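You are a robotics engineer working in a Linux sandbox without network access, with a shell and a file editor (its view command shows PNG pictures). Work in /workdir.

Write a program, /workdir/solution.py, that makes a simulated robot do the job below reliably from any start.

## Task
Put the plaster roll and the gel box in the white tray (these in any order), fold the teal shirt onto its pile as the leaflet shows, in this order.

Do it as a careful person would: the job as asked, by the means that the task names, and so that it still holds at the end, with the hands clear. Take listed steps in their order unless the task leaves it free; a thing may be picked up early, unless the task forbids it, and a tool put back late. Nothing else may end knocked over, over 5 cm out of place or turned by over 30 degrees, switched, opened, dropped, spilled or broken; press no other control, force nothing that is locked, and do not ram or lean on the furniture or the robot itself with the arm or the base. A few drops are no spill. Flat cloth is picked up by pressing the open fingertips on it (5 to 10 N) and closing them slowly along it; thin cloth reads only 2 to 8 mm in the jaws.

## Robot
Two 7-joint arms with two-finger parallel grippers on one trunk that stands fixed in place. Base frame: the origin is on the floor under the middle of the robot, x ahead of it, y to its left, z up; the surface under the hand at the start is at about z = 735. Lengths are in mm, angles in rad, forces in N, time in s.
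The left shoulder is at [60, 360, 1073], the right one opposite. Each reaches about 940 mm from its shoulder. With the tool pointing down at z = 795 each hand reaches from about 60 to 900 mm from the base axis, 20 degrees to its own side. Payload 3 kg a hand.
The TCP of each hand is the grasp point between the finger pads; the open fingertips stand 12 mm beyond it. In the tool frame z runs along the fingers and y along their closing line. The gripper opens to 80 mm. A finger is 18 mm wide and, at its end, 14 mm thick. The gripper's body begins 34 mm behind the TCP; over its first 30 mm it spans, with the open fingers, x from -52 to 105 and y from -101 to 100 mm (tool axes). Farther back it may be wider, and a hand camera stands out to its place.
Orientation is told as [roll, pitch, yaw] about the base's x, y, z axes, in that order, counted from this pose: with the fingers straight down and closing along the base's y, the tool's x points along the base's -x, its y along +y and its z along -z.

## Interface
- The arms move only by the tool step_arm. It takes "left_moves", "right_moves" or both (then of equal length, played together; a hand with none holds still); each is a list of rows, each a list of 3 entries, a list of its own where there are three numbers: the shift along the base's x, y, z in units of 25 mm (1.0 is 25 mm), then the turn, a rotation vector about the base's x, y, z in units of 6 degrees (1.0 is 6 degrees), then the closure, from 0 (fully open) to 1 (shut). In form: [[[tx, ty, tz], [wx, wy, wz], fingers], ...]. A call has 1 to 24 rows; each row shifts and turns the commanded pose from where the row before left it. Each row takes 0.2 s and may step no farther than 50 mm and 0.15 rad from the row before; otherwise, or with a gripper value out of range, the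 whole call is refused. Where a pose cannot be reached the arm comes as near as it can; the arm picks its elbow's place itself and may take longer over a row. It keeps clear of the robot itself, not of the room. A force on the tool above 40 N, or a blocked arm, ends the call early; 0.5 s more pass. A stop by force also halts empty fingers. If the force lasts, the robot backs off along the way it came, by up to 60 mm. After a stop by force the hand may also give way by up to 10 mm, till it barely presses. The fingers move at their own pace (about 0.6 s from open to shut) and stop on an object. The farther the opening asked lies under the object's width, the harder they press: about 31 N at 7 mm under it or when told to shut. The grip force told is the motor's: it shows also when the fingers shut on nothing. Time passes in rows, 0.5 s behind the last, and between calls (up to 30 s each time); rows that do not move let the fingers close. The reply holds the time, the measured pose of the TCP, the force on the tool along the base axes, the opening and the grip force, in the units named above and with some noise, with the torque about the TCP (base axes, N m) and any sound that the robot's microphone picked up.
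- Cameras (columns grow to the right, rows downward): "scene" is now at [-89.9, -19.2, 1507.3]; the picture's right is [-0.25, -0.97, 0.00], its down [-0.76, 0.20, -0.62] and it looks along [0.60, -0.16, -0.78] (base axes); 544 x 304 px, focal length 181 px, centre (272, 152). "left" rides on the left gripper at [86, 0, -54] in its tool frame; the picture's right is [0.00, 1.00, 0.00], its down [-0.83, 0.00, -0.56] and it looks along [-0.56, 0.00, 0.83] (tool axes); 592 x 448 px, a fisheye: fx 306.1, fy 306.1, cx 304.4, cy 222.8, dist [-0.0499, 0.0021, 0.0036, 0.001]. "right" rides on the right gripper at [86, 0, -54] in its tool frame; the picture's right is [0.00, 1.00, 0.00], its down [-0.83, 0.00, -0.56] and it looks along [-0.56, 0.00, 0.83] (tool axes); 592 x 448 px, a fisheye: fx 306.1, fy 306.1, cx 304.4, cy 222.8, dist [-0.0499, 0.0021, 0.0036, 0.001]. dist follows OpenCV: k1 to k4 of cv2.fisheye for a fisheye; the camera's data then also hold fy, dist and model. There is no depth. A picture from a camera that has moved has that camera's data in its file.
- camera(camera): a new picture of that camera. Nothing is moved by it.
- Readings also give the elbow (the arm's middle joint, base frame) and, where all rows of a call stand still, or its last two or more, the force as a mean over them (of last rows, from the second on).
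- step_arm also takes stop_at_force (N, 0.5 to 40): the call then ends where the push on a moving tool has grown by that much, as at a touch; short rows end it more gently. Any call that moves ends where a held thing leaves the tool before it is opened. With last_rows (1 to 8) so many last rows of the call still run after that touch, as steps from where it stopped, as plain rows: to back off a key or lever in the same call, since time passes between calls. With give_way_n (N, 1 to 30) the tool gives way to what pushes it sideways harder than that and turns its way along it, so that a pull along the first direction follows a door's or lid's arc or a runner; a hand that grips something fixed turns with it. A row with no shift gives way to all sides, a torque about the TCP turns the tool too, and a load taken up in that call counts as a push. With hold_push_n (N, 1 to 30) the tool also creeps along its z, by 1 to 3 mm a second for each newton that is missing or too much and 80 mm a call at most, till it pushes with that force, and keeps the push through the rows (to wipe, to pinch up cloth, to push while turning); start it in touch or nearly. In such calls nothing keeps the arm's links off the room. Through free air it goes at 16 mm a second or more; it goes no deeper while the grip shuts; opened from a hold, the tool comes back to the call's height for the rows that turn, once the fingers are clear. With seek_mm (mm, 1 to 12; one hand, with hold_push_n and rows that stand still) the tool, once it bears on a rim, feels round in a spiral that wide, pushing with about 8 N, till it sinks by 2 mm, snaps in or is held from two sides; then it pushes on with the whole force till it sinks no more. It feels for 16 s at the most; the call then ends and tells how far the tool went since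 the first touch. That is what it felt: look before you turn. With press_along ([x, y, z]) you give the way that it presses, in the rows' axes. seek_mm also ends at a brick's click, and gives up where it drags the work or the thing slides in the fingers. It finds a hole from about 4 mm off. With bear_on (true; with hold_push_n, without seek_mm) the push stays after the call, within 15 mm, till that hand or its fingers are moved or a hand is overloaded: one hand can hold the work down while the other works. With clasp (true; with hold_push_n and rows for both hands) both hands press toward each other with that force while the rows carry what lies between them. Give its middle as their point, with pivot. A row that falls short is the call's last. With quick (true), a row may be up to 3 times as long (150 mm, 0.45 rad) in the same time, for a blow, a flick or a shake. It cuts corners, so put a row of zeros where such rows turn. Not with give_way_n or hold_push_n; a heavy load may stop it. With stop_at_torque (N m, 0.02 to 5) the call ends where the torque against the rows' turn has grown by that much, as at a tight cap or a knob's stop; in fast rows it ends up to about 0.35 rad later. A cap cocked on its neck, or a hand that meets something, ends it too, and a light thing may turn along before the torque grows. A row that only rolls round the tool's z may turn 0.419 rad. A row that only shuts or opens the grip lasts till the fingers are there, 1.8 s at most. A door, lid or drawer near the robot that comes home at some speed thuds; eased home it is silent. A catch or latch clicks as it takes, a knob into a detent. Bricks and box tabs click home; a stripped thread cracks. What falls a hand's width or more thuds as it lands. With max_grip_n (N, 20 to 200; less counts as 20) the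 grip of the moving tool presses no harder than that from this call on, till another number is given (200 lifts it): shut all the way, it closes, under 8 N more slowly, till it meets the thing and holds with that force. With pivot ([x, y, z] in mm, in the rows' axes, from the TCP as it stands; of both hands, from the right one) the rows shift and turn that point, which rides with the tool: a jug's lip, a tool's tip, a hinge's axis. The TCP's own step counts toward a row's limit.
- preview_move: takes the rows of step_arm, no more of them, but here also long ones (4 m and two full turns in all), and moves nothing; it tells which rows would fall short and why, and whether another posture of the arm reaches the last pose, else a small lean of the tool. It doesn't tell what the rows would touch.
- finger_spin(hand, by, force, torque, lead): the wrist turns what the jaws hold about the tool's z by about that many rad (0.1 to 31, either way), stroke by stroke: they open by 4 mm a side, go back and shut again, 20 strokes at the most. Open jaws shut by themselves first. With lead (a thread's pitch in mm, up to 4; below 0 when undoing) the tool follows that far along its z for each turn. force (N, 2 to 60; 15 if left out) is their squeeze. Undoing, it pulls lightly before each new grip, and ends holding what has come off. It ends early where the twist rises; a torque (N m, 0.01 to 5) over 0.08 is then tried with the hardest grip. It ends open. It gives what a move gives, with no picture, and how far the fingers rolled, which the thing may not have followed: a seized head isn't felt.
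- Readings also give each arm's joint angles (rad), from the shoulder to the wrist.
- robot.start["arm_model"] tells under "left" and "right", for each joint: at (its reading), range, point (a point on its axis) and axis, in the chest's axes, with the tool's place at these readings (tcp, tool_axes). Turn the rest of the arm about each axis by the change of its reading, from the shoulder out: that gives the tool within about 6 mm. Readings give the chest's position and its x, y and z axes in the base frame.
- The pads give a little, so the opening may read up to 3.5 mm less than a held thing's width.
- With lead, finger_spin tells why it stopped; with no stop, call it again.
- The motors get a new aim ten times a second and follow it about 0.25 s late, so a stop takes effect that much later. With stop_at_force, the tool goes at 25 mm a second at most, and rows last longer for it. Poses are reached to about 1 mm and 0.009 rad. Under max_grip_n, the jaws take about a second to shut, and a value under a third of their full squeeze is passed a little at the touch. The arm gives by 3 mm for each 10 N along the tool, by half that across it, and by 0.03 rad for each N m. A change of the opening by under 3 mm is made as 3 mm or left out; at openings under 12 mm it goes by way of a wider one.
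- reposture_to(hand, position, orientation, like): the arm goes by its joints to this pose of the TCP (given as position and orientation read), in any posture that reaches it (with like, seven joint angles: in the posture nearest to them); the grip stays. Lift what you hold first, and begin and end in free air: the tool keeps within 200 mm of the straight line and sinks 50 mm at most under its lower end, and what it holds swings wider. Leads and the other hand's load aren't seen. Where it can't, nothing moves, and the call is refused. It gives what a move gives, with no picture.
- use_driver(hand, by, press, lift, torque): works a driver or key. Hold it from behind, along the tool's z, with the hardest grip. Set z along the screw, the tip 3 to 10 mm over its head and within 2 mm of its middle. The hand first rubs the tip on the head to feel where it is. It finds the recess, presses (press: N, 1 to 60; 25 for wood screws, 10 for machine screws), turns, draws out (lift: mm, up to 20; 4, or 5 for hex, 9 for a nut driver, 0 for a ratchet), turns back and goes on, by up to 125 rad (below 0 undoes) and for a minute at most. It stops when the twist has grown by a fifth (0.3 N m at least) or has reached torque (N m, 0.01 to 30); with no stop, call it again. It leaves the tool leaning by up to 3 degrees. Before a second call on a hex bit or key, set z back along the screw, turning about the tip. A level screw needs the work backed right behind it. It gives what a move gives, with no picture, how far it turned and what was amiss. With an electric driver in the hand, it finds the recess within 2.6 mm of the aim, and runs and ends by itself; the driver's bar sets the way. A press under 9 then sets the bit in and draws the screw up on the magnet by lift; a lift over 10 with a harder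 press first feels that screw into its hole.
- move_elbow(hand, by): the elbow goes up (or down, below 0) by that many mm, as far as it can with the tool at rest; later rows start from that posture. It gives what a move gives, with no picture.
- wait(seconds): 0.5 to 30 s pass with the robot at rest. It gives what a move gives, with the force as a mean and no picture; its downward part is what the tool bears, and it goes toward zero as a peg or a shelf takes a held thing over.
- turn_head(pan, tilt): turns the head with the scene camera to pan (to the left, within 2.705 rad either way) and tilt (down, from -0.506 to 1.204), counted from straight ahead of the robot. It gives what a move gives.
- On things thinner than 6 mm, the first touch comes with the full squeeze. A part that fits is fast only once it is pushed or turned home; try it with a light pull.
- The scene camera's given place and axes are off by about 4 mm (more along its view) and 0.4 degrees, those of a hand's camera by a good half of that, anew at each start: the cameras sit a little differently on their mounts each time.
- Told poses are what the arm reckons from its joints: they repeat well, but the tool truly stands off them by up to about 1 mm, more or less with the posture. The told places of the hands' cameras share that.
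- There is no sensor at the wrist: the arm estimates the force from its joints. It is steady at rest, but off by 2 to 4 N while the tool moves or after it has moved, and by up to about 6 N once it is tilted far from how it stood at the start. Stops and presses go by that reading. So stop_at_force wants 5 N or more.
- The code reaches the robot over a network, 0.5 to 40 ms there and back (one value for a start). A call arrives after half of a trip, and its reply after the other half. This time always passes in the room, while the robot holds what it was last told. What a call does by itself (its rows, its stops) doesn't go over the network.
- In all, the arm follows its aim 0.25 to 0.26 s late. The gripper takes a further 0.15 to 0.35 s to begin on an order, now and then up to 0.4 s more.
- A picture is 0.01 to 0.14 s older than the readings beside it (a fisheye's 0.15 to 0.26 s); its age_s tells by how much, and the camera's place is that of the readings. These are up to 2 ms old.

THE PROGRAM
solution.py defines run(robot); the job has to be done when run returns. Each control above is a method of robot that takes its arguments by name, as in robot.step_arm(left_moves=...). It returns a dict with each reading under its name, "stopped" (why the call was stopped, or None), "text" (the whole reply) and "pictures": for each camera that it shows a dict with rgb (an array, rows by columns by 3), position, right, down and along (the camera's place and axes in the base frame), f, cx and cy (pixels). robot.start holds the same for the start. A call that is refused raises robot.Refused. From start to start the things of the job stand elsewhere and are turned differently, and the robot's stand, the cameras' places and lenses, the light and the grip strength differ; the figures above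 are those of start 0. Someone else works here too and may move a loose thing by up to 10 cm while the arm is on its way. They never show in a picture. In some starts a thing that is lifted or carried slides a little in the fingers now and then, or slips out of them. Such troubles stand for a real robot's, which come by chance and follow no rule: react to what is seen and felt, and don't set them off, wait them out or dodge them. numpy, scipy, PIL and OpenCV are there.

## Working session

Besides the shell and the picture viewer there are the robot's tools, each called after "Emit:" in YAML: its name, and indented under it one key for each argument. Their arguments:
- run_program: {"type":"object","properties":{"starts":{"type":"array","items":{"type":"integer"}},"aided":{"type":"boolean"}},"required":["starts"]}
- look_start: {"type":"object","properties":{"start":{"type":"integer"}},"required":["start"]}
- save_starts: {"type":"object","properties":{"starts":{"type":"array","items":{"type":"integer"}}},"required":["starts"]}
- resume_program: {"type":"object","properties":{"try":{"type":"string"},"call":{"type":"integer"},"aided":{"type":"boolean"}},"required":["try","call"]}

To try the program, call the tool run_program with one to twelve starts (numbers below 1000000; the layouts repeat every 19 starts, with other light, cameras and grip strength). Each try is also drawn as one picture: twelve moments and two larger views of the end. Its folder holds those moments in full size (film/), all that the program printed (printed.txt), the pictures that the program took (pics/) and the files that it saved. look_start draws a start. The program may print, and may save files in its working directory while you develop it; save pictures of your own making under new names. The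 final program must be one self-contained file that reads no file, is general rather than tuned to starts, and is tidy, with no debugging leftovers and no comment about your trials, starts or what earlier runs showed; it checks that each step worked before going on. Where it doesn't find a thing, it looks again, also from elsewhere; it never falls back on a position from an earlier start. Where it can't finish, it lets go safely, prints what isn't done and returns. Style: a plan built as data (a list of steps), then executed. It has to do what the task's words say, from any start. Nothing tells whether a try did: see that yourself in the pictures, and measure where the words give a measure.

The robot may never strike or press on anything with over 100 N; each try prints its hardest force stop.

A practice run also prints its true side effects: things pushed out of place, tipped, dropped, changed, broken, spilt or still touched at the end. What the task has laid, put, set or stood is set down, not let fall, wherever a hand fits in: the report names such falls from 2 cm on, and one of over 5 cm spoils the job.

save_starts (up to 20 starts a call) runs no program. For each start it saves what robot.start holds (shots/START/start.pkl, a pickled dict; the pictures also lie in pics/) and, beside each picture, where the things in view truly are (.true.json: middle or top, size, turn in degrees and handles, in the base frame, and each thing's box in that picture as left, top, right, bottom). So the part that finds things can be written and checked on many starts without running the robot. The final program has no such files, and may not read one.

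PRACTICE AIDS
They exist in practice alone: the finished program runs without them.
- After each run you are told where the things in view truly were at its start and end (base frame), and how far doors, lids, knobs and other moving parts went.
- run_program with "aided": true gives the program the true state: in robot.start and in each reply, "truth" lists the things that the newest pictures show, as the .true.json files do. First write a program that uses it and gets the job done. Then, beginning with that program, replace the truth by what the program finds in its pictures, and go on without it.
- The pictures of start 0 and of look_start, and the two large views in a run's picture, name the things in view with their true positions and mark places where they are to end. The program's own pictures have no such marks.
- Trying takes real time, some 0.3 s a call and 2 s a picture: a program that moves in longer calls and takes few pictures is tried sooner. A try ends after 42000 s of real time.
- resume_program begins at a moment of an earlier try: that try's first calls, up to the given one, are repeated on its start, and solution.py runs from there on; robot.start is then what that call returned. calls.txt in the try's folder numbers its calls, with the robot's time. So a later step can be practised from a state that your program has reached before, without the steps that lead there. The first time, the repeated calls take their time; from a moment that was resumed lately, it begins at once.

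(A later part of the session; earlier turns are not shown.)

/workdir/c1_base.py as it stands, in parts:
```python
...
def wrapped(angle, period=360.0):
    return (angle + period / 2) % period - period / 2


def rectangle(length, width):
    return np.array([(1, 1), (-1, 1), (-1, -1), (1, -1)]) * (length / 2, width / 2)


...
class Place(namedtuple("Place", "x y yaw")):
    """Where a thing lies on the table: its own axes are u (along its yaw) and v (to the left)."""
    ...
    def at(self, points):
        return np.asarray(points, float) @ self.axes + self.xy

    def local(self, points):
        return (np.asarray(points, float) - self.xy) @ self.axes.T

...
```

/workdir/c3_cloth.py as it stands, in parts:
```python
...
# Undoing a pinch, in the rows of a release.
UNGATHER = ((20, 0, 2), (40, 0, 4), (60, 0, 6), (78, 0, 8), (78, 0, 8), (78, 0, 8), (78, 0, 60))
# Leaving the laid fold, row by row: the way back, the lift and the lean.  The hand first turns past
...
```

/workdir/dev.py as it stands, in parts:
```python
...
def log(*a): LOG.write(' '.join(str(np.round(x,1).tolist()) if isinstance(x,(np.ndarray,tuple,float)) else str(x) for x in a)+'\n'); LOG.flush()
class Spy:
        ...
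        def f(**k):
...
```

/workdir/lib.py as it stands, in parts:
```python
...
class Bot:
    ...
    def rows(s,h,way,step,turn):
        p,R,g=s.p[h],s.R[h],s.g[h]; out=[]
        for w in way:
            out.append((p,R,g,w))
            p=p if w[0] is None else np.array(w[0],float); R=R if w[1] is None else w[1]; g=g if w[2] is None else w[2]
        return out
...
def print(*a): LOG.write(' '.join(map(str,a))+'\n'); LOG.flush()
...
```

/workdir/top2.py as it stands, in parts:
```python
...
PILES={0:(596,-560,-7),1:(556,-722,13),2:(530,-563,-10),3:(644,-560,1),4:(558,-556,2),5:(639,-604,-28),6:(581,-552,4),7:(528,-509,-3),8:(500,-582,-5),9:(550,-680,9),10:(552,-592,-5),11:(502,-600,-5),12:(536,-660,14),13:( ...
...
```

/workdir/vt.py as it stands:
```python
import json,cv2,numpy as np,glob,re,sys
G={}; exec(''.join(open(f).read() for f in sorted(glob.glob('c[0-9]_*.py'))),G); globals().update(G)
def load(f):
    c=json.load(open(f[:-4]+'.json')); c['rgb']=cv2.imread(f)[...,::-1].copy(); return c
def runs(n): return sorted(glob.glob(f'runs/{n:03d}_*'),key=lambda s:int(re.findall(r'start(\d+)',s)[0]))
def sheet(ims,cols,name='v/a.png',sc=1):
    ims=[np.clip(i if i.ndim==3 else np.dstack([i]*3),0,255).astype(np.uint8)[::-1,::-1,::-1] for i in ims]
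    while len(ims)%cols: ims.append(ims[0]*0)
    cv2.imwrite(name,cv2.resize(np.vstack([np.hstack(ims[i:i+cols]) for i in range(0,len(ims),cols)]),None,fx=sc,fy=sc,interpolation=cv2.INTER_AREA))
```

Emit:
run_program:
  starts: [382,386,387,389,391,394,398,399,402,404,414,416]
  aided: true

```text
start 382: the program ran to its end; ended at 250 s after 137 calls; force stops 0; side effects: none; picture: runs/045_start382/film.png
truly, at the start (base frame, mm): plaster roll middle [379.0, 72.0, 747.0], turned -92.0 degrees; shirt tray top [488.0, 260.0, 739.0], turned -86.0 degrees; gel box middle [526.0, 75.0, 748.0], turned 27.0 degrees; teal shirt middle [611.0, -150.0, 737.0], its own corners (two of the hem, then the upper outer ends) [[379.0, -317.0, 737.0], [380.0, 16.0, 737.0], [726.0, 102.0, 738.0], [726.0, -403.0, 738.0]], the middle of its top edge [814.0, -150.0, 737.0], 100% lying open; white tray middle [488.0, 260.0, 750.0], turned -86.0 degrees; red tape gun middle [539.0, 454.0, 764.0], turned 10.0 degrees
truly, at the end (base frame, mm): plaster roll middle [528.0, 262.0, 751.0], turned -87.0 degrees; shirt tray top [488.0, 260.0, 739.0], turned -86.0 degrees; gel box middle [457.0, 256.0, 752.0], turned -86.0 degrees; teal shirt middle [503.0, -553.0, 790.0], its own corners (two of the hem, then the upper outer ends) [[608.0, -520.0, 784.0], [570.0, -597.0, 780.0], [545.0, -533.0, 795.0], [512.0, -607.0, 786.0]], the middle of its top edge [629.0, -574.0, 779.0], 28% lying open; folded teal shirt middle [530.0, -563.0, 766.0], turned -100.0 degrees; folded teal shirt middle [527.0, -575.0, 745.0], turned -103.0 degrees; white tray middle [488.0, 260.0, 750.0], turned -86.0 degrees; red tape gun middle [539.0, 454.0, 764.0], turned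 10.0 degrees; brown carton right bottom flap middle [423.0, 660.0, 739.0], turned to -0.0 degrees (shut 90.0, open 0.0); brown carton right wall middle [505.0, 660.0, 739.0], turned to 2.0 degrees (shut 90.0, open 0.0)
truly, parts that move: brown carton right wall turns from 90 (shut) to 0 (open) degrees: 2 at the start, 2 to 2 on the way, 2 at the end; brown carton right top flap turns from 90 (shut) to 0 (open) degrees: -0 at the start, -0 to -0 on the way, -0 at the end; brown carton back wall turns from 90 (shut) to 0 (open) degrees: 178 at the start, 178 to 178 on the way, 178 at the end; brown carton back top flap turns from 90 (shut) to 0 (open) degrees: 0 at the start, 0 to 0 on the way, 0 at the end; brown carton back bottom flap turns from 90 (shut) to 0 (open) degrees: 0 at the start, 0 to 0 on the way, 0 at the end; brown carton right bottom flap turns from 90 (shut) to 0 (open) degrees: -0 at the start, -0 to -0 on the way, -0 at the end
The roll and the box are in the tray, and the shirt lies folded on its pile.

start 386: the program ran to its end; ended at 248 s after 133 calls; force stops 0; side effects: none; picture: runs/045_start386/film.png
truly, at the start (base frame, mm): plaster roll middle [597.0, 0.0, 747.0], turned -71.0 degrees; shirt tray top [545.0, 173.0, 739.0], turned -90.0 degrees; gel box middle [732.0, 99.0, 748.0], turned -8.0 degrees; teal shirt middle [711.0, -200.0, 737.0], its own corners (two of the hem, then the upper outer ends) [[479.0, -367.0, 737.0], [480.0, -34.0, 737.0], [826.0, 52.0, 738.0], [826.0, -453.0, 738.0]], the middle of its top edge [914.0, -200.0, 737.0], 100% lying open; white tray middle [545.0, 173.0, 750.0], turned -90.0 degrees; red tape gun middle [639.0, 404.0, 764.0], turned 10.0 degrees; folded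 teal shirt middle [581.0, -552.0, 766.0], turned -86.0 degrees; folded teal shirt middle [583.0, -558.0, 745.0], turned -89.0 degrees
truly, at the end (base frame, mm): plaster roll middle [585.0, 171.0, 751.0], turned -70.0 degrees; shirt tray top [545.0, 173.0, 739.0], turned -90.0 degrees; gel box middle [516.0, 172.0, 752.0], turned -90.0 degrees; teal shirt middle [564.0, -545.0, 789.0], its own corners (two of the hem, then the upper outer ends) [[659.0, -527.0, 783.0], [638.0, -585.0, 783.0], [597.0, -490.0, 796.0], [583.0, -597.0, 786.0]], the middle of its top edge [691.0, -522.0, 778.0], 28% lying open; folded teal shirt middle [582.0, -551.0, 766.0], turned -86.0 degrees; folded teal shirt middle [583.0, -558.0, 745.0], turned -89.0 degrees; white tray middle [545.0, 173.0, 750.0], turned -90.0 degrees; red tape gun middle [639.0, 404.0, 764.0], turned 10.0 degrees; brown carton right bottom flap middle [523.0, 610.0, 739.0], turned to -0.0 degrees (shut 90.0, open 0.0); brown carton back bottom flap middle [519.0, 640.0, 746.0], turned to 0.0 degrees (shut 90.0, open 0.0); brown carton right wall middle [605.0, 610.0, 739.0], turned to 2.0 degrees (shut 90.0, open 0.0)
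truly, parts that move: brown carton right wall turns from 90 (shut) to 0 (open) degrees: 2 at the start, 2 to 2 on the way, 2 at the end; brown carton right bottom flap turns from 90 (shut) to 0 (open) degrees: -0 at the start, -0 to -0 on the way, -0 at the end; brown carton back bottom flap turns from 90 (shut) to 0 (open) degrees: 0 at the start, 0 to 0 on the way, 0 at the end
The roll and the box are in the tray, and the shirt lies folded on its pile.

start 387: the program ran to its end; ended at 272 s after 134 calls; force stops 0; side effects: none; picture: runs/045_start387/film.png
truly, at the start (base frame, mm): plaster roll middle [386.0, 77.0, 747.0], turned -114.0 degrees; shirt tray top [515.0, 235.0, 739.0], turned -71.0 degrees; gel box middle [577.0, 102.0, 748.0], turned 10.0 degrees; teal shirt middle [611.0, -150.0, 737.0], its own corners (two of the hem, then the upper outer ends) [[379.0, -317.0, 737.0], [380.0, 16.0, 737.0], [726.0, 102.0, 738.0], [726.0, -403.0, 738.0]], the middle of its top edge [814.0, -150.0, 737.0], 100% lying open; white tray middle [515.0, 235.0, 750.0], turned -71.0 degrees; red tape gun middle [539.0, 454.0, 764.0], turned 10.0 degrees; folded teal shirt middle [528.0, -509.0, 766.0], turned -93.0 degrees; folded teal shirt middle [526.0, -521.0, 745.0], turned -96.0 degrees
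truly, at the end (base frame, mm): plaster roll middle [549.0, 248.0, 751.0], turned -100.0 degrees; shirt tray top [515.0, 235.0, 739.0], turned -71.0 degrees; gel box middle [483.0, 226.0, 752.0], turned -72.0 degrees; teal shirt middle [506.0, -508.0, 790.0], its own corners (two of the hem, then the upper outer ends) [[598.0, -480.0, 778.0], [581.0, -554.0, 782.0], [542.0, -469.0, 797.0], [519.0, -546.0, 786.0]], the middle of its top edge [632.0, -517.0, 785.0], 27% lying open; folded teal shirt middle [528.0, -509.0, 766.0], turned -93.0 degrees; folded teal shirt middle [526.0, -521.0, 745.0], turned -96.0 degrees; white tray middle [515.0, 235.0, 750.0], turned -71.0 degrees; red tape gun middle [539.0, 454.0, 764.0], turned 10.0 degrees; brown carton right bottom flap middle [423.0, 660.0, 739.0], turned to -0.0 degrees (shut 90.0, open 0.0); brown carton right wall middle [505.0, 660.0, 739.0], turned to 2.0 degrees (shut 90.0, open 0.0)
truly, parts that move: brown carton right top flap turns from 90 (shut) to 0 (open) degrees: -0 at the start, -0 to -0 on the way, -0 at the end; brown carton right wall turns from 90 (shut) to 0 (open) degrees: 2 at the start, 2 to 2 on the way, 2 at the end; brown carton right bottom flap turns from 90 (shut) to 0 (open) degrees: -0 at the start, -0 to -0 on the way, -0 at the end; brown carton back top flap turns from 90 (shut) to 0 (open) degrees: 0 at the start, 0 to 0 on the way, 0 at the end; brown carton back wall turns from 90 (shut) to 0 (open) degrees: 178 at the start, 178 to 178 on the way, 178 at the end
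The roll and the box are in the tray, and the shirt lies folded on its pile.

start 389: the program ran to its end; ended at 252 s after 132 calls; force stops 0; side effects: none; picture: runs/045_start389/film.png
truly, at the start (base frame, mm): plaster roll middle [577.0, -14.0, 747.0], turned -118.0 degrees; shirt tray top [521.0, 129.0, 739.0], turned -94.0 degrees; gel box middle [621.0, -92.0, 748.0], turned 0.0 degrees; teal shirt middle [661.0, -300.0, 737.0], its own corners (two of the hem, then the upper outer ends) [[429.0, -467.0, 737.0], [430.0, -134.0, 737.0], [776.0, -48.0, 738.0], [776.0, -553.0, 738.0]], the middle of its top edge [864.0, -300.0, 737.0], 100% lying open; white tray middle [521.0, 129.0, 750.0], turned -94.0 degrees; red tape gun middle [589.0, 304.0, 764.0], turned 10.0 degrees; folded teal shirt middle [550.0, -680.0, 766.0], turned -81.0 degrees
truly, at the end (base frame, mm): plaster roll middle [560.0, 124.0, 751.0], turned -101.0 degrees; shirt tray top [521.0, 129.0, 739.0], turned -94.0 degrees; gel box middle [492.0, 131.0, 752.0], turned -94.0 degrees; teal shirt middle [537.0, -686.0, 791.0], its own corners (two of the hem, then the upper outer ends) [[609.0, -661.0, 779.0], [626.0, -722.0, 781.0], [558.0, -646.0, 797.0], [575.0, -729.0, 796.0]], the middle of its top edge [665.0, -680.0, 778.0], 28% lying open; folded teal shirt middle [550.0, -680.0, 766.0], turned -81.0 degrees; folded teal shirt middle [552.0, -683.0, 745.0], turned -84.0 degrees; red tape gun middle [589.0, 304.0, 764.0], turned 10.0 degrees; brown carton right bottom flap middle [473.0, 510.0, 739.0], turned to -0.0 degrees (shut 90.0, open 0.0); brown carton back bottom flap middle [469.0, 540.0, 746.0], turned to 0.0 degrees (shut 90.0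, open 0.0); white tray middle [521.0, 129.0, 750.0], turned -94.0 degrees; brown carton right wall middle [555.0, 510.0, 739.0], turned to 2.0 degrees (shut 90.0, open 0.0); brown carton back wall middle [555.0, 540.0, 746.0], turned to 178.0 degrees (shut 90.0, open 0.0); brown carton right top flap middle [638.0, 510.0, 739.0], turned to -0.0 degrees (shut 90.0, open 0.0); brown carton back top flap middle [641.0, 540.0, 746.0], turned to 0.0 degrees (shut 90.0, open 0.0)
truly, parts that move: brown carton back wall turns from 90 (shut) to 0 (open) degrees: 178 at the start, 178 to 178 on the way, 178 at the end; brown carton back top flap turns from 90 (shut) to 0 (open) degrees: 0 at the start, 0 to 0 on the way, 0 at the end; brown carton back bottom flap turns from 90 (shut) to 0 (open) degrees: 0 at the start, 0 to 0 on the way, 0 at the end; brown carton right bottom flap turns from 90 (shut) to 0 (open) degrees: -0 at the start, -0 to -0 on the way, -0 at the end; brown carton right wall turns from 90 (shut) to 0 (open) degrees: 2 at the start, 2 to 2 on the way, 2 at the end; brown carton right top flap turns from 90 (shut) to 0 (open) degrees: -0 at the start, -0 to -0 on the way, -0 at the end
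The roll and the box are in the tray, and the shirt lies folded on its pile.

start 391: the program ran to its end; ended at 273 s after 135 calls; force stops 0; side effects: none; picture: runs/045_start391/film.png
truly, at the start (base frame, mm): plaster roll middle [410.0, -15.0, 747.0], turned -83.0 degrees; shirt tray top [514.0, 152.0, 739.0], turned -101.0 degrees; gel box middle [495.0, -24.0, 748.0], turned -13.0 degrees; teal shirt middle [611.0, -250.0, 737.0], its own corners (two of the hem, then the upper outer ends) [[379.0, -417.0, 737.0], [380.0, -84.0, 737.0], [726.0, 2.0, 738.0], [726.0, -503.0, 738.0]], the middle of its top edge [814.0, -250.0, 737.0], 100% lying open; white tray middle [514.0, 152.0, 750.0], turned -101.0 degrees; red tape gun middle [539.0, 354.0, 764.0], turned 10.0 degrees; folded teal shirt middle [502.0, -600.0, 766.0], turned -95.0 degrees
truly, at the end (base frame, mm): plaster roll middle [552.0, 142.0, 751.0], turned -97.0 degrees; shirt tray top [514.0, 152.0, 739.0], turned -101.0 degrees; gel box middle [480.0, 155.0, 752.0], turned -101.0 degrees; teal shirt middle [485.0, -589.0, 789.0], its own corners (two of the hem, then the upper outer ends) [[593.0, -563.0, 781.0], [567.0, -639.0, 780.0], [508.0, -525.0, 791.0], [504.0, -652.0, 787.0]], the middle of its top edge [611.0, -581.0, 778.0], 28% lying open; folded teal shirt middle [502.0, -600.0, 766.0], turned -95.0 degrees; folded teal shirt middle [500.0, -613.0, 745.0], turned -98.0 degrees; red tape gun middle [539.0, 354.0, 764.0], turned 10.0 degrees; white tray middle [514.0, 152.0, 750.0], turned -101.0 degrees; brown carton right bottom flap middle [423.0, 560.0, 739.0], turned to -0.0 degrees (shut 90.0, open 0.0); brown carton right wall middle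 [505.0, 560.0, 739.0], turned to 2.0 degrees (shut 90.0, open 0.0); brown carton back bottom flap middle [419.0, 590.0, 746.0], turned to 0.0 degrees (shut 90.0, open 0.0); brown carton back wall middle [505.0, 590.0, 746.0], turned to 178.0 degrees (shut 90.0, open 0.0); brown carton right top flap middle [588.0, 560.0, 739.0], turned to -0.0 degrees (shut 90.0, open 0.0); brown carton back top flap middle [591.0, 590.0, 746.0], turned to 0.0 degrees (shut 90.0, open 0.0)
truly, parts that move: brown carton right top flap turns from 90 (shut) to 0 (open) degrees: -0 at the start, -0 to -0 on the way, -0 at the end; brown carton right wall turns from 90 (shut) to 0 (open) degrees: 2 at the start, 2 to 2 on the way, 2 at the end; brown carton back top flap turns from 90 (shut) to 0 (open) degrees: 0 at the start, 0 to 0 on the way, 0 at the end; brown carton back wall turns from 90 (shut) to 0 (open) degrees: 178 at the start, 178 to 178 on the way, 178 at the end; brown carton back bottom flap turns from 90 (shut) to 0 (open) degrees: 0 at the start, 0 to 0 on the way, 0 at the end; brown carton right bottom flap turns from 90 (shut) to 0 (open) degrees: -0 at the start, -0 to -0 on the way, -0 at the end
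The roll and the box are in the tray, and the shirt lies folded on its pile.

start 394: the program ran to its end; ended at 249 s after 135 calls; force stops 0; side effects: none; picture: runs/045_start394/film.png
truly, at the start (base frame, mm): plaster roll middle [474.0, 72.0, 747.0], turned -81.0 degrees; shirt tray top [588.0, 247.0, 739.0], turned -69.0 degrees; gel box middle [619.0, 104.0, 748.0], turned -4.0 degrees; teal shirt middle [611.0, -150.0, 737.0], its own corners (two of the hem, then the upper outer ends) [[379.0, -317.0, 737.0], [380.0, 16.0, 737.0], [726.0, 102.0, 738.0], [726.0, -403.0, 738.0]], the middle of its top edge [814.0, -150.0, 737.0], 100% lying open; white tray middle [588.0, 247.0, 750.0], turned -69.0 degrees; red tape gun middle [539.0, 454.0, 764.0], turned 10.0 degrees
truly, at the end (base frame, mm): plaster roll middle [624.0, 260.0, 751.0], turned -60.0 degrees; shirt tray top [588.0, 247.0, 739.0], turned -69.0 degrees; gel box middle [559.0, 236.0, 752.0], turned -69.0 degrees; teal shirt middle [492.0, -554.0, 789.0], its own corners (two of the hem, then the upper outer ends) [[569.0, -531.0, 779.0], [561.0, -609.0, 779.0], [534.0, -498.0, 797.0], [520.0, -603.0, 787.0]], the middle of its top edge [623.0, -569.0, 778.0], 30% lying open; folded teal shirt middle [513.0, -559.0, 766.0], turned -98.0 degrees; folded teal shirt middle [510.0, -573.0, 745.0], turned -100.0 degrees; red tape gun middle [539.0, 454.0, 764.0], turned 10.0 degrees; white tray middle [588.0, 247.0, 750.0], turned -69.0 degrees; brown carton right bottom flap middle [423.0, 660.0, 739.0], turned to -0.0 degrees (shut 90.0, open 0.0); brown carton right wall middle [505.0, 660.0, 739.0], turned to 2.0 degrees (shut 90.0, open 0.0)
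truly, parts that move: brown carton back top flap turns from 90 (shut) to 0 (open) degrees: 0 at the start, 0 to 0 on the way, 0 at the end; brown carton back wall turns from 90 (shut) to 0 (open) degrees: 178 at the start, 178 to 178 on the way, 178 at the end; brown carton right bottom flap turns from 90 (shut) to 0 (open) degrees: -0 at the start, -0 to -0 on the way, -0 at the end; brown carton right wall turns from 90 (shut) to 0 (open) degrees: 2 at the start, 2 to 2 on the way, 2 at the end
The roll and the box are in the tray, and the shirt lies folded on its pile.

start 398: the program ran to its end; ended at 246 s after 133 calls; force stops 0; side effects: none; picture: runs/045_start398/film.png
truly, at the start (base frame, mm): plaster roll middle [550.0, 55.0, 747.0], turned -92.0 degrees; shirt tray top [594.0, 188.0, 739.0], turned -63.0 degrees; gel box middle [648.0, 34.0, 748.0], turned 1.0 degrees; teal shirt middle [711.0, -200.0, 737.0], its own corners (two of the hem, then the upper outer ends) [[480.0, -367.0, 737.0], [480.0, -34.0, 737.0], [826.0, 52.0, 738.0], [826.0, -452.0, 738.0]], the middle of its top edge [914.0, -200.0, 737.0], 100% lying open; white tray middle [594.0, 188.0, 750.0], turned -63.0 degrees; red tape gun middle [639.0, 404.0, 764.0], turned 10.0 degrees; folded teal shirt middle [620.0, -598.0, 766.0], turned -98.0 degrees
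truly, at the end (base frame, mm): plaster roll middle [629.0, 207.0, 751.0], turned -3.0 degrees; shirt tray top [594.0, 188.0, 739.0], turned -63.0 degrees; gel box middle [565.0, 178.0, 752.0], turned -63.0 degrees; teal shirt middle [596.0, -594.0, 789.0], its own corners (two of the hem, then the upper outer ends) [[698.0, -583.0, 781.0], [676.0, -643.0, 781.0], [639.0, -549.0, 793.0], [612.0, -651.0, 786.0]], the middle of its top edge [723.0, -610.0, 778.0], 28% lying open; folded teal shirt middle [620.0, -598.0, 766.0], turned -98.0 degrees; folded teal shirt middle [617.0, -612.0, 745.0], turned -100.0 degrees; white tray middle [594.0, 188.0, 750.0], turned -63.0 degrees; red tape gun middle [639.0, 404.0, 764.0], turned 10.0 degrees; brown carton right bottom flap middle [523.0, 610.0, 739.0], turned to -0.0 degrees (shut 90.0, open 0.0); brown carton back bottom flap middle [519.0, 640.0, 746.0], turned to 0.0 degrees (shut 90.0, open 0.0); brown carton right wall middle [605.0, 610.0, 739.0], turned to 2.0 degrees (shut 90.0, open 0.0)
truly, parts that move: brown carton back wall turns from 90 (shut) to 0 (open) degrees: 178 at the start, 178 to 178 on the way, 178 at the end; brown carton back top flap turns from 90 (shut) to 0 (open) degrees: 0 at the start, 0 to 0 on the way, 0 at the end; brown carton back bottom flap turns from 90 (shut) to 0 (open) degrees: 0 at the start, 0 to 0 on the way, 0 at the end; brown carton right bottom flap turns from 90 (shut) to 0 (open) degrees: -0 at the start, -0 to -0 on the way, -0 at the end; brown carton right wall turns from 90 (shut) to 0 (open) degrees: 2 at the start, 2 to 2 on the way, 2 at the end
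The roll and the box are in the tray, and the shirt lies folded on its pile.

start 399: the program ran to its end; ended at 249 s after 132 calls; force stops 0; side effects: none; picture: runs/045_start399/film.png
truly, at the start (base frame, mm): plaster roll middle [738.0, 117.0, 747.0], turned 5.0 degrees; shirt tray top [575.0, 210.0, 739.0], turned -83.0 degrees; gel box middle [467.0, 51.0, 748.0], turned -35.0 degrees; teal shirt middle [661.0, -200.0, 737.0], its own corners (two of the hem, then the upper outer ends) [[430.0, -367.0, 737.0], [430.0, -34.0, 737.0], [776.0, 52.0, 738.0], [776.0, -452.0, 738.0]], the middle of its top edge [864.0, -200.0, 737.0], 100% lying open; white tray middle [575.0, 210.0, 750.0], turned -83.0 degrees; red tape gun middle [589.0, 404.0, 764.0], turned 10.0 degrees; folded teal shirt middle [596.0, -560.0, 766.0], turned -97.0 degrees; folded teal shirt middle [594.0, -574.0, 745.0], turned -99.0 degrees
truly, at the end (base frame, mm): plaster roll middle [613.0, 212.0, 751.0], turned 12.0 degrees; shirt tray top [575.0, 210.0, 739.0], turned -83.0 degrees; gel box middle [544.0, 204.0, 752.0], turned -83.0 degrees; teal shirt middle [574.0, -551.0, 789.0], its own corners (two of the hem, then the upper outer ends) [[675.0, -518.0, 780.0], [657.0, -596.0, 780.0], [587.0, -488.0, 794.0], [600.0, -607.0, 790.0]], the middle of its top edge [700.0, -561.0, 778.0], 27% lying open; folded teal shirt middle [596.0, -560.0, 766.0], turned -97.0 degrees; folded teal shirt middle [594.0, -574.0, 745.0], turned -99.0 degrees; red tape gun middle [589.0, 404.0, 764.0], turned 10.0 degrees; white tray middle [575.0, 210.0, 750.0], turned -83.0 degrees; brown carton right bottom flap middle [473.0, 610.0, 739.0], turned to -0.0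 degrees (shut 90.0, open 0.0); brown carton right wall middle [555.0, 610.0, 739.0], turned to 2.0 degrees (shut 90.0, open 0.0); brown carton back bottom flap middle [469.0, 640.0, 746.0], turned to 0.0 degrees (shut 90.0, open 0.0); brown carton back wall middle [555.0, 640.0, 746.0], turned to 178.0 degrees (shut 90.0, open 0.0)
truly, parts that move: brown carton back top flap turns from 90 (shut) to 0 (open) degrees: 0 at the start, 0 to 0 on the way, 0 at the end; brown carton back wall turns from 90 (shut) to 0 (open) degrees: 178 at the start, 178 to 178 on the way, 178 at the end; brown carton back bottom flap turns from 90 (shut) to 0 (open) degrees: 0 at the start, 0 to 0 on the way, 0 at the end; brown carton right bottom flap turns from 90 (shut) to 0 (open) degrees: -0 at the start, -0 to -0 on the way, -0 at the end; brown carton right wall turns from 90 (shut) to 0 (open) degrees: 2 at the start, 2 to 2 on the way, 2 at the end
The roll and the box are in the tray, and the shirt lies folded on its pile.

start 402: the program ran to its end; ended at 250 s after 132 calls; force stops 0; side effects: none; picture: runs/045_start402/film.png
truly, at the start (base frame, mm): plaster roll middle [546.0, 47.0, 747.0], turned -104.0 degrees; shirt tray top [555.0, 173.0, 739.0], turned -93.0 degrees; gel box middle [636.0, 40.0, 748.0], turned -162.0 degrees; teal shirt middle [711.0, -200.0, 737.0], its own corners (two of the hem, then the upper outer ends) [[479.0, -367.0, 737.0], [480.0, -34.0, 737.0], [826.0, 52.0, 738.0], [826.0, -453.0, 738.0]], the middle of its top edge [914.0, -200.0, 737.0], 100% lying open; white tray middle [555.0, 173.0, 750.0], turned -93.0 degrees; folded teal shirt middle [644.0, -560.0, 766.0], turned -89.0 degrees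; red tape gun middle [639.0, 404.0, 764.0], turned 10.0 degrees; folded teal shirt middle [643.0, -569.0, 745.0], turned -91.0 degrees
truly, at the end (base frame, mm): plaster roll middle [596.0, 169.0, 751.0], turned -58.0 degrees; shirt tray top [555.0, 173.0, 739.0], turned -93.0 degrees; gel box middle [525.0, 173.0, 752.0], turned 87.0 degrees; teal shirt middle [618.0, -551.0, 789.0], its own corners (two of the hem, then the upper outer ends) [[711.0, -508.0, 781.0], [706.0, -599.0, 780.0], [624.0, -480.0, 797.0], [644.0, -606.0, 789.0]], the middle of its top edge [747.0, -542.0, 778.0], 28% lying open; folded teal shirt middle [643.0, -560.0, 766.0], turned -89.0 degrees; folded teal shirt middle [643.0, -568.0, 745.0], turned -92.0 degrees; white tray middle [555.0, 173.0, 750.0], turned -93.0 degrees; red tape gun middle [639.0, 404.0, 764.0], turned 10.0 degrees; brown carton right bottom flap middle [523.0, 610.0, 739.0], turned to -0.0 degrees (shut 90.0, open 0.0); brown carton back bottom flap middle [519.0, 640.0, 746.0], turned to 0.0 degrees (shut 90.0, open 0.0); brown carton right wall middle [605.0, 610.0, 739.0], turned to 2.0 degrees (shut 90.0, open 0.0)
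truly, parts that move: brown carton right wall turns from 90 (shut) to 0 (open) degrees: 2 at the start, 2 to 2 on the way, 2 at the end; brown carton right bottom flap turns from 90 (shut) to 0 (open) degrees: -0 at the start, -0 to -0 on the way, -0 at the end; brown carton back bottom flap turns from 90 (shut) to 0 (open) degrees: 0 at the start, 0 to 0 on the way, 0 at the end
The roll and the box are in the tray, and the shirt lies folded on its pile.

start 404: the program ran to its end; ended at 264 s after 144 calls; force stops 0; side effects: none; picture: runs/045_start404/film.png
truly, at the start (base frame, mm): plaster roll middle [537.0, 46.0, 747.0], turned -126.0 degrees; shirt tray top [546.0, 180.0, 739.0], turned -86.0 degrees; gel box middle [766.0, 127.0, 748.0], turned -107.0 degrees; teal shirt middle [711.0, -200.0, 737.0], its own corners (two of the hem, then the upper outer ends) [[479.0, -367.0, 737.0], [480.0, -34.0, 737.0], [826.0, 52.0, 738.0], [826.0, -453.0, 738.0]], the middle of its top edge [914.0, -200.0, 737.0], 100% lying open; white tray middle [546.0, 180.0, 750.0], turned -86.0 degrees; red tape gun middle [639.0, 404.0, 764.0], turned 10.0 degrees
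truly, at the end (base frame, mm): plaster roll middle [586.0, 178.0, 751.0], turned -84.0 degrees; shirt tray top [546.0, 180.0, 739.0], turned -86.0 degrees; gel box middle [517.0, 171.0, 752.0], turned -86.0 degrees; teal shirt middle [623.0, -586.0, 789.0], its own corners (two of the hem, then the upper outer ends) [[718.0, -589.0, 778.0], [661.0, -678.0, 781.0], [672.0, -557.0, 798.0], [610.0, -656.0, 795.0]], the middle of its top edge [747.0, -619.0, 778.0], 29% lying open; folded teal shirt middle [641.0, -603.0, 766.0], turned -117.0 degrees; folded teal shirt middle [634.0, -605.0, 745.0], turned -120.0 degrees; white tray middle [546.0, 180.0, 750.0], turned -86.0 degrees; red tape gun middle [639.0, 404.0, 764.0], turned 10.0 degrees; brown carton right bottom flap middle [523.0, 610.0, 739.0], turned to -0.0 degrees (shut 90.0, open 0.0); brown carton back bottom flap middle [519.0, 640.0, 746.0], turned to 0.0 degrees (shut 90.0, open 0.0); brown carton right wall middle [605.0, 610.0, 739.0], turned to 2.0 degrees (shut 90.0, open 0.0)
truly, parts that move: brown carton right wall turns from 90 (shut) to 0 (open) degrees: 2 at the start, 2 to 2 on the way, 2 at the end; brown carton right bottom flap turns from 90 (shut) to 0 (open) degrees: -0 at the start, -0 to -0 on the way, -0 at the end; brown carton back bottom flap turns from 90 (shut) to 0 (open) degrees: 0 at the start, 0 to 0 on the way, 0 at the end
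Stopped: the shirt does not lie square on the pile.
Not done: see that the shirt lies square on the pile

start 414: the program ran to its end; ended at 253 s after 134 calls; force stops 0; side effects: none; picture: runs/045_start414/film.png
truly, at the start (base frame, mm): plaster roll middle [438.0, 90.0, 747.0], turned -83.0 degrees; shirt tray top [568.0, 236.0, 739.0], turned -85.0 degrees; gel box middle [533.0, 114.0, 748.0], turned -19.0 degrees; teal shirt middle [661.0, -150.0, 737.0], its own corners (two of the hem, then the upper outer ends) [[429.0, -317.0, 737.0], [430.0, 16.0, 737.0], [776.0, 102.0, 738.0], [776.0, -403.0, 738.0]], the middle of its top edge [864.0, -150.0, 737.0], 100% lying open; white tray middle [568.0, 236.0, 750.0], turned -85.0 degrees; red tape gun middle [589.0, 454.0, 764.0], turned 10.0 degrees; folded teal shirt middle [563.0, -511.0, 766.0], turned -98.0 degrees; folded teal shirt middle [560.0, -525.0, 745.0], turned -101.0 degrees
truly, at the end (base frame, mm): plaster roll middle [607.0, 238.0, 751.0], turned -80.0 degrees; shirt tray top [568.0, 236.0, 739.0], turned -85.0 degrees; gel box middle [538.0, 232.0, 752.0], turned -85.0 degrees; teal shirt middle [548.0, -507.0, 790.0], its own corners (two of the hem, then the upper outer ends) [[647.0, -484.0, 780.0], [614.0, -586.0, 781.0], [580.0, -450.0, 793.0], [566.0, -564.0, 786.0]], the middle of its top edge [677.0, -524.0, 779.0], 28% lying open; folded teal shirt middle [563.0, -511.0, 766.0], turned -98.0 degrees; folded teal shirt middle [560.0, -525.0, 745.0], turned -101.0 degrees; white tray middle [568.0, 236.0, 750.0], turned -85.0 degrees; red tape gun middle [589.0, 454.0, 764.0], turned 10.0 degrees; brown carton right bottom flap middle [473.0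, 660.0, 739.0], turned to -0.0 degrees (shut 90.0, open 0.0)
truly, parts that move: brown carton right top flap turns from 90 (shut) to 0 (open) degrees: -0 at the start, -0 to -0 on the way, -0 at the end; brown carton right wall turns from 90 (shut) to 0 (open) degrees: 2 at the start, 2 to 2 on the way, 2 at the end; brown carton right bottom flap turns from 90 (shut) to 0 (open) degrees: -0 at the start, -0 to -0 on the way, -0 at the end
The roll and the box are in the tray, and the shirt lies folded on its pile.

start 416: the program ran to its end; ended at 259 s after 133 calls; force stops 0; side effects: none; picture: runs/045_start416/film.png
truly, at the start (base frame, mm): plaster roll middle [392.0, -26.0, 747.0], turned -53.0 degrees; shirt tray top [536.0, 88.0, 739.0], turned -97.0 degrees; gel box middle [488.0, -30.0, 748.0], turned -17.0 degrees; teal shirt middle [611.0, -300.0, 737.0], its own corners (two of the hem, then the upper outer ends) [[379.0, -467.0, 737.0], [380.0, -134.0, 737.0], [726.0, -48.0, 738.0], [726.0, -553.0, 738.0]], the middle of its top edge [814.0, -300.0, 737.0], 100% lying open; white tray middle [536.0, 88.0, 750.0], turned -97.0 degrees; red tape gun middle [539.0, 304.0, 764.0], turned 10.0 degrees; folded teal shirt middle [496.0, -729.0, 766.0], turned -93.0 degrees; folded teal shirt middle [494.0, -741.0, 745.0], turned -96.0 degrees
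truly, at the end (base frame, mm): plaster roll middle [574.0, 83.0, 751.0], turned -62.0 degrees; shirt tray top [536.0, 88.0, 739.0], turned -97.0 degrees; gel box middle [501.0, 88.0, 752.0], turned -98.0 degrees; teal shirt middle [479.0, -747.0, 789.0], its own corners (two of the hem, then the upper outer ends) [[560.0, -719.0, 780.0], [564.0, -819.0, 781.0], [511.0, -689.0, 795.0], [498.0, -802.0, 786.0]], the middle of its top edge [606.0, -758.0, 778.0], 28% lying open; folded teal shirt middle [497.0, -743.0, 766.0], turned -96.0 degrees; folded teal shirt middle [495.0, -757.0, 745.0], turned -99.0 degrees; red tape gun middle [539.0, 304.0, 764.0], turned 10.0 degrees; brown carton right bottom flap middle [423.0, 510.0, 739.0], turned to -0.0 degrees (shut 90.0, open 0.0); brown carton right wall middle [505.0, 510.0, 739.0], turned to 2.0 degrees (shut 90.0, open 0.0); brown carton back bottom flap middle [419.0, 540.0, 746.0], turned to 0.0 degrees (shut 90.0, open 0.0); brown carton back wall middle [505.0, 540.0, 746.0], turned to 178.0 degrees (shut 90.0, open 0.0); brown carton right top flap middle [588.0, 510.0, 739.0], turned to -0.0 degrees (shut 90.0, open 0.0); brown carton back top flap middle [591.0, 540.0, 746.0], turned to 0.0 degrees (shut 90.0, open 0.0); white tray middle [536.0, 88.0, 750.0], turned -97.0 degrees
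truly, parts that move: brown carton right top flap turns from 90 (shut) to 0 (open) degrees: -0 at the start, -0 to -0 on the way, -0 at the end; brown carton right wall turns from 90 (shut) to 0 (open) degrees: 2 at the start, 2 to 2 on the way, 2 at the end; brown carton back wall turns from 90 (shut) to 0 (open) degrees: 178 at the start, 178 to 178 on the way, 178 at the end; brown carton right bottom flap turns from 90 (shut) to 0 (open) degrees: -0 at the start, -0 to -0 on the way, -0 at the end; brown carton back bottom flap turns from 90 (shut) to 0 (open) degrees: 0 at the start, 0 to 0 on the way, 0 at the end; brown carton back top flap turns from 90 (shut) to 0 (open) degrees: 0 at the start, 0 to 0 on the way, 0 at the end
Stopped: the shirt does not lie square on the pile.
Not done: see that the shirt lies square on the pile
```

```bash
cd /workdir; for d in runs/045_*; do echo ${d: -3}; grep "^S top" $d/log.txt | tr -d ',' | sed 's/corners//; s/hem.*pile moved/pm/; s/\.0//g; s/S top//' ; done
python3 - <<'E'
import cv2,glob,numpy as np
ds=sorted(glob.glob('runs/045_*')); rows=[]
for half in (ds[:6],ds[6:]):
    for n in (1,2):
        c=[]
        for d in half:
            im=cv2.imread(f'{d}/r{n}.png').copy(); cv2.rectangle(im,(110-94,135-114),(110+94,135+114),(0,0,255),1); cv2.putText(im,d[-3:]+f' r{n}',(3,14),0,.5,(0,0,255),1); c.append(im)
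        rows.append(np.hstack(c))
cv2.imwrite('v/a.png',np.vstack(rows))
E
```

```text
382
 821  [[103 48] [-107 96] [-137 -82] [94 -74]] neck [90 -17] pm [-2 -3]
 810  [[98 67] [-112 97] [-137 -81] [88 -85]] neck [94 -10] pm [-2 -3]
 811  [[97 82] [-114 98] [-131 -80] [96 -68]] neck [99 6] pm [-2 -3]
386
 821  [[125 47] [-96 100] [-124 -67] [97 -68]] neck [106 3] pm [-1 -3]
 810  [[100 -73] [126 65] [-98 101] [-122 -70]] neck [108 14] pm [0 -2]
 810  [[104 -66] [126 72] [-98 101] [-119 -69]] neck [111 21] pm [0 -2]
387
 818  [[119 40] [-104 97] [-119 -89] [99 -71]] neck [100 -6] pm [-1 -1]
 811  [[111 59] [-105 100] [-123 -88] [100 -76]] neck [102 0] pm [-1 -1]
 812  [[124 46] [-105 97] [-121 -87] [102 -77]] neck [104 -3] pm [-1 -1]
389
 820  [[105 -67] [116 59] [-100 97] [-112 -81]] neck [104 -11] pm [-1 -2]
 812  [[110 -82] [120 57] [-99 99] [-115 -81]] neck [112 -14] pm [-1 -2]
 813  [[111 -86] [123 52] [-97 97] [-115 -81]] neck [114 -18] pm [-1 -2]
391
 815  [[116 70] [-105 92] [-113 -82] [106 -54]] neck [104 22] pm [-1 -2]
 809  [[116 79] [-105 94] [-115 -81] [109 -52]] neck [105 27] pm [-1 -2]
 809  [[116 82] [-106 94] [-114 -81] [109 -51]] neck [107 28] pm [-1 -2]
394
 813  [[103 87] [-120 94] [-112 -91] [114 -49]] neck [104 16] pm [-1 -3]
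 806  [[104 88] [-121 94] [-114 -90] [114 -60]] neck [107 18] pm [-1 -3]
 808  [[103 81] [-118 92] [-114 -91] [113 -73]] neck [110 5] pm [-0 -8]
398
 821  [[108 53] [-110 91] [-118 -84] [93 -67]] neck [97 5] pm [1 -2]
 808  [[119 55] [-112 92] [-122 -84] [96 -74]] neck [102 5] pm [1 -2]
 808  [[121 53] [-111 91] [-121 -84] [97 -77]] neck [104 2] pm [1 -2]
399
 823  [[102 72] [-101 93] [-113 -91] [107 -57]] neck [104 9] pm [-0 -3]
 812  [[102 79] [-107 97] [-114 -91] [107 -60]] neck [103 10] pm [-0 -3]
 811  [[102 82] [-107 97] [-114 -91] [109 -58]] neck [103 12] pm [-0 -3]
402
 816  [[101 -70] [101 63] [-107 95] [-124 -86]] neck [103 -4] pm [-0 -1]
 809  [[104 -65] [104 75] [-111 97] [-123 -84]] neck [103 4] pm [-0 -1]
 809  [[110 -52] [105 86] [-112 97] [-120 -84]] neck [104 16] pm [-0 -1]
404
 815  [[116 66] [-114 93] [-112 -88] [98 -69]] neck [99 15] pm [-1 -2]
 808  [[106 81] [-118 95] [-111 -87] [96 -74]] neck [100 23] pm [-1 -2]
 813  [[115 85] [-120 95] [-115 -83] [98 -60]] neck [102 34] pm [1 -1]
414
 819  [[111 55] [-99 92] [-112 -83] [104 -70]] neck [107 -10] pm [-1 -2]
 806  [[115 73] [-100 94] [-115 -83] [110 -76]] neck [112 4] pm [-1 -2]
 807  [[116 75] [-98 94] [-114 -83] [112 -74]] neck [115 3] pm [-1 -2]
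416
 818  [[112 -57] [98 89] [-115 85] [-100 -95]] neck [105 18] pm [-0 -1]
 809  [[114 -62] [100 86] [-115 87] [-102 -97]] neck [102 16] pm [-0 -1]
 813  [[99 75] [-109 84] [-104 -99] [114 -82]] neck [110 -4] pm [1 -15]
```

View /workdir/v/a.png

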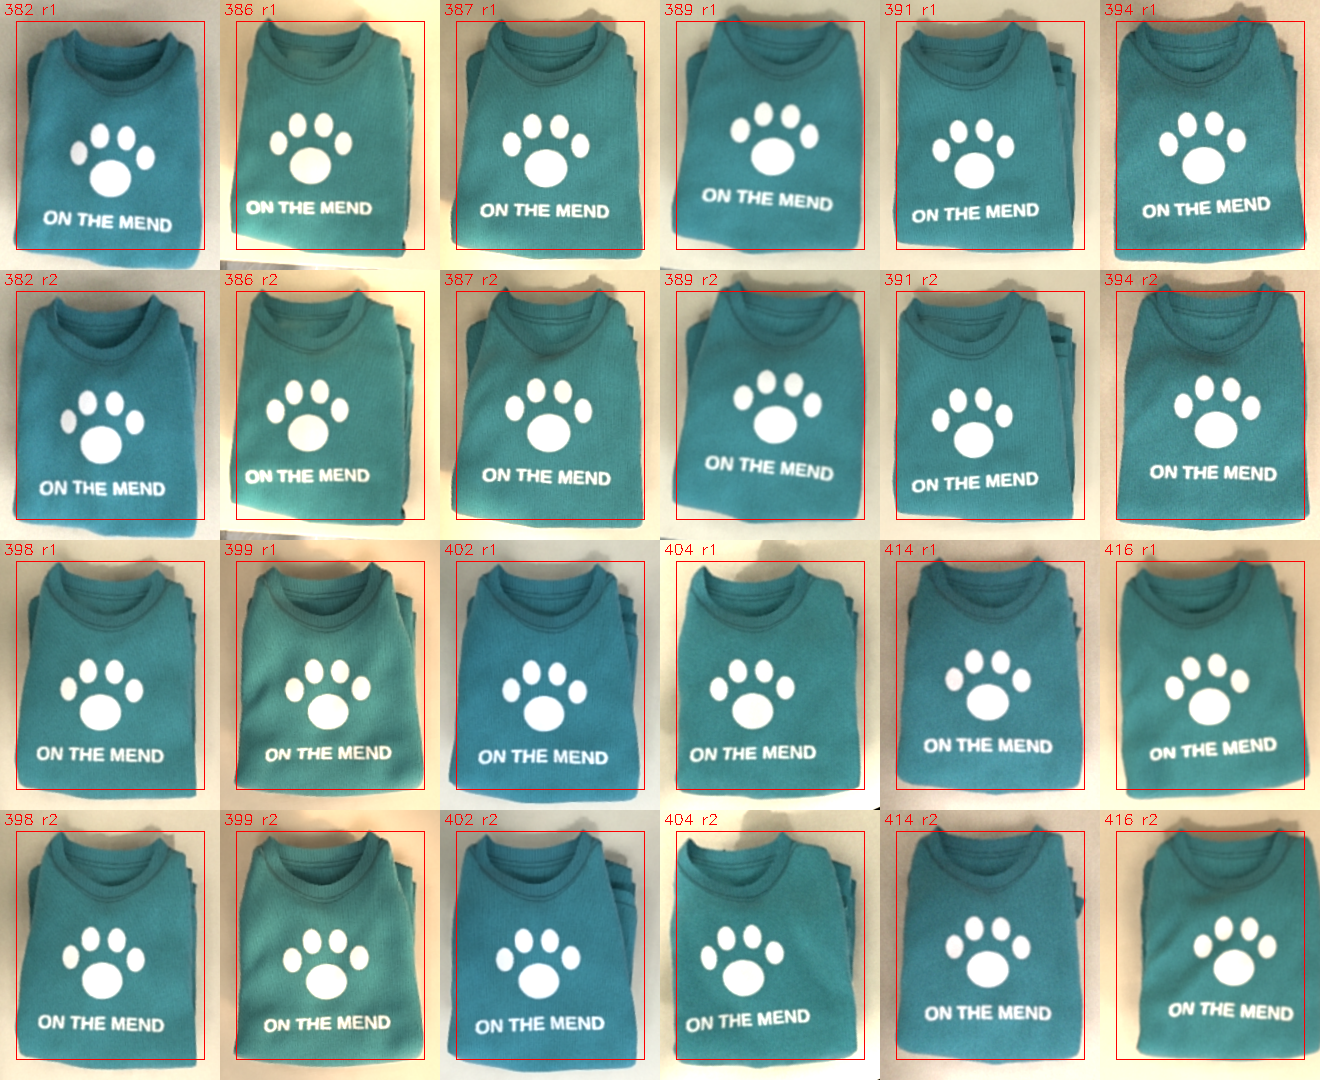

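```bash
cd /workdir; cat > nk.py <<'E'
from vt import *
import ast
exec(open('top2.py').read().split('\n')[3])
for d in runs(int(sys.argv[1])):
    L=open(d+'/log.txt').read().split('\n'); Q=Place(*PILES[int(d[-3:])%19])
    S=[i for i,l in enumerate(L) if l.startswith('S top')]
    nk=[ast.literal_eval(re.search(r'neck (\[.*?\])',L[i])[1]) for i in S]
    paws=[(i,ast.literal_eval(l[4:])) for i,l in enumerate(L) if l.startswith('paw [')]
    a=[p for i,p in paws if i>S[0]][:2]; A,B=(Place(*p[:3]) for p in a)
    ms=[l for l in L[S[0]:S[1]] if l.startswith('  m') and l.split()[2]=='11']
    print(d[-3:],'neck',nk[0][1],'->',nk[1][1],'| stroke',np.round(Q.local(A.at((82,0)))).astype(int),'neck u',nk[0][0],'| paw v',round(Q.local(A.xy)[1]),'->',round(Q.local(B.xy)[1]),'yaw',round(wrapped(A.yaw-Q.yaw)),'->',round(wrapped(B.yaw-Q.yaw)),'| z',[int(re.search(r'r\[.*?,.*?,(\d+)',m)[1])-12 for m in ms],'Fy',[int(re.search(r'F\[.*?,(.*?),',m)[1]) for m in ms])
E
python3 nk.py 45
```

```text
382 neck -17 -> -10 | stroke [ 82 -12] neck u 90 | paw v -4 -> -1 yaw -6 -> -5 | z [783, 788, 780, 788, 789] Fy [0, -2, -1, -1, 0]
386 neck 3 -> 14 | stroke [96 15] neck u 106 | paw v 20 -> 22 yaw -3 -> -1 | z [780, 784, 780, 788, 786] Fy [-1, 0, -1, 0, 1]
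387 neck -6 -> 0 | stroke [95  0] neck u 100 | paw v 2 -> 4 yaw -1 -> -2 | z [793, 785, 780, 791, 787] Fy [-2, 0, -3, -1, -2]
389 neck -11 -> -14 | stroke [105  -5] neck u 104 | paw v 2 -> -6 yaw -4 -> -6 | z [784, 784, 782, 790, 788] Fy [1, 1, 0, 0, 0]
391 neck 22 -> 27 | stroke [93 24] neck u 104 | paw v 20 -> 21 yaw 3 -> 2 | z [793, 787, 779, 787, 788] Fy [-2, -2, -1, -1, -1]
394 neck 16 -> 18 | stroke [96 22] neck u 104 | paw v 15 -> 12 yaw 5 -> 3 | z [780, 782, 780, 788, 786] Fy [0, 1, 0, 0, 1]
398 neck 5 -> 5 | stroke [88  5] neck u 97 | paw v 8 -> 9 yaw -2 -> -2 | z [782, 786, 781, 788, 788] Fy [0, 2, 0, 0, 0]
399 neck 9 -> 10 | stroke [92  4] neck u 104 | paw v 3 -> 6 yaw 1 -> 1 | z [785, 787, 784, 792, 788] Fy [0, -3, -1, -1, 1]
402 neck -4 -> 4 | stroke [89 -6] neck u 103 | paw v -2 -> 7 yaw -3 -> -2 | z [790, 786, 780, 789, 790] Fy [0, 1, 3, -1, 1]
404 neck 15 -> 23 | stroke [88 17] neck u 99 | paw v 16 -> 20 yaw 1 -> 1 | z [780, 784, 780, 788, 786] Fy [-3, 0, -1, 1, 0]
414 neck -10 -> 4 | stroke [97 -3] neck u 107 | paw v -1 -> 3 yaw -2 -> -2 | z [781, 787, 781, 788, 789] Fy [2, 0, 0, 0, 2]
416 neck 18 -> 16 | stroke [95 19] neck u 105 | paw v 9 -> 6 yaw 7 -> 5 | z [788, 785, 779, 787, 786] Fy [1, 0, 1, -2, -1]
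```

```bash
cd /workdir && cat > nk2.py <<'E'
from vt import *
import ast
exec(open('top2.py').read().split('\n')[3])
rows=[]
for run in (34,45):
  for d in runs(run):
    L=open(d+'/log.txt').read().split('\n'); Q=Place(*PILES[int(d[-3:])%19])
    if any('UNGATHER' in l for l in L): continue
    Z=[(i,ast.literal_eval(l[l.index('{'):])) for i,l in enumerate(L) if l.startswith('Z')]
    ih=[i for i,z in Z if z['top_z']>1000][-1]
    ip=[i for i,l in enumerate(L[:ih]) if ' ext ' in l][-1]; P=Place(*ast.literal_eval(L[ip][2:L[ip].index(' ext')]))
    z=[z for i,z in Z if i<ip][-1]; c=P.local(np.array(z['corners'])[:,:2]); fold=c[c[:,0]<0]
    zh=[z for i,z in Z if i==ih][0]
    t=[l for l in L if l.startswith('S top')][1] if run==45 else [l for l in L if l.startswith('T top')][-1]
    nk=ast.literal_eval(re.search(r'neck (\[.*?\])',t)[1]); cs=np.array(ast.literal_eval(re.search(r'corners (\[\[.*?\]\])',t)[1])); f=cs[cs[:,0]<0]
    r=(P.local(z['neck'][:2])[1],fold[:,1].mean(),P.yaw,Q.local(zh['neck'][:2])[1],nk[1],f[:,1].mean(),f[:,0].mean(),nk[0]); rows.append(r)
    print(d[-3:],'table: neck v %5.1f fold c %5.1f yaw %5.1f | hang neck v %5.1f | laid: neck v %3d fold c %5.1f fold u %6.1f neck u %d'%r)
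R=np.array(rows); print(R.mean(0).round(1),R.std(0).round(1)); print(np.corrcoef(R.T).round(2)[[4,5]])
E
python3 nk2.py
```

```text
362 table: neck v   9.1 fold c   3.0 yaw  -8.6 | hang neck v  -0.5 | laid: neck v -14 fold c  -1.0 fold u  -95.0 neck u 116
364 table: neck v -18.6 fold c  -4.2 yaw   0.9 | hang neck v   7.3 | laid: neck v   6 fold c   7.5 fold u  -95.5 neck u 118
366 table: neck v   8.3 fold c   5.2 yaw  -1.1 | hang neck v -13.2 | laid: neck v  -8 fold c  -4.0 fold u -102.0 neck u 112
368 table: neck v -16.3 fold c  -0.1 yaw   2.0 | hang neck v   4.2 | laid: neck v   8 fold c   8.0 fold u -104.5 neck u 113
370 table: neck v  -8.3 fold c  -4.0 yaw  -3.8 | hang neck v  11.3 | laid: neck v  -2 fold c   9.5 fold u -111.0 neck u 110
372 table: neck v  -2.2 fold c   3.1 yaw   1.3 | hang neck v   5.7 | laid: neck v   7 fold c   5.0 fold u -110.0 neck u 104
382 table: neck v   5.4 fold c   2.3 yaw  -2.6 | hang neck v -16.1 | laid: neck v -10 fold c   8.0 fold u -124.5 neck u 94
386 table: neck v -23.5 fold c  -6.2 yaw  -0.6 | hang neck v   3.4 | laid: neck v  14 fold c  15.5 fold u -110.0 neck u 108
387 table: neck v  -7.9 fold c   3.7 yaw   4.6 | hang neck v  -8.2 | laid: neck v   0 fold c   6.0 fold u -114.0 neck u 102
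389 table: neck v  -1.4 fold c   1.2 yaw   1.2 | hang neck v  -1.4 | laid: neck v -14 fold c   9.0 fold u -107.0 neck u 112
391 table: neck v -18.0 fold c  -1.8 yaw   6.5 | hang neck v   2.9 | laid: neck v  27 fold c   6.5 fold u -110.0 neck u 105
394 table: neck v -13.5 fold c   1.5 yaw   3.9 | hang neck v  20.5 | laid: neck v  18 fold c   2.0 fold u -117.5 neck u 107
398 table: neck v -11.9 fold c   0.9 yaw   0.9 | hang neck v   7.6 | laid: neck v   5 fold c   4.0 fold u -117.0 neck u 102
399 table: neck v  -1.9 fold c   2.0 yaw  -4.3 | hang neck v   8.1 | laid: neck v  10 fold c   3.0 fold u -110.5 neck u 103
402 table: neck v  -1.9 fold c   1.8 yaw  -0.5 | hang neck v  -2.1 | laid: neck v   4 fold c   6.5 fold u -117.0 neck u 103
404 table: neck v -23.0 fold c  -5.6 yaw   2.1 | hang neck v   3.3 | laid: neck v  23 fold c   4.0 fold u -114.5 neck u 100
414 table: neck v  -6.7 fold c   2.1 yaw  -2.7 | hang neck v  -5.2 | laid: neck v   4 fold c   5.5 fold u -107.5 neck u 112
416 table: neck v  -1.9 fold c   4.8 yaw  -0.6 | hang neck v  22.2 | laid: neck v  16 fold c  -5.0 fold u -108.5 neck u 102
[-7.400e+00  5.000e-01 -1.000e-01  2.800e+00  5.200e+00  5.000e+00
 -1.098e+02  1.068e+02] [ 9.8  3.4  3.5  9.7 11.6  4.8  7.3  6.1]
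[[-0.74 -0.41  0.57  0.57  1.    0.03 -0.22 -0.27]
 [-0.53 -0.67  0.19 -0.16  0.03  1.   -0.22  0.02]]
```

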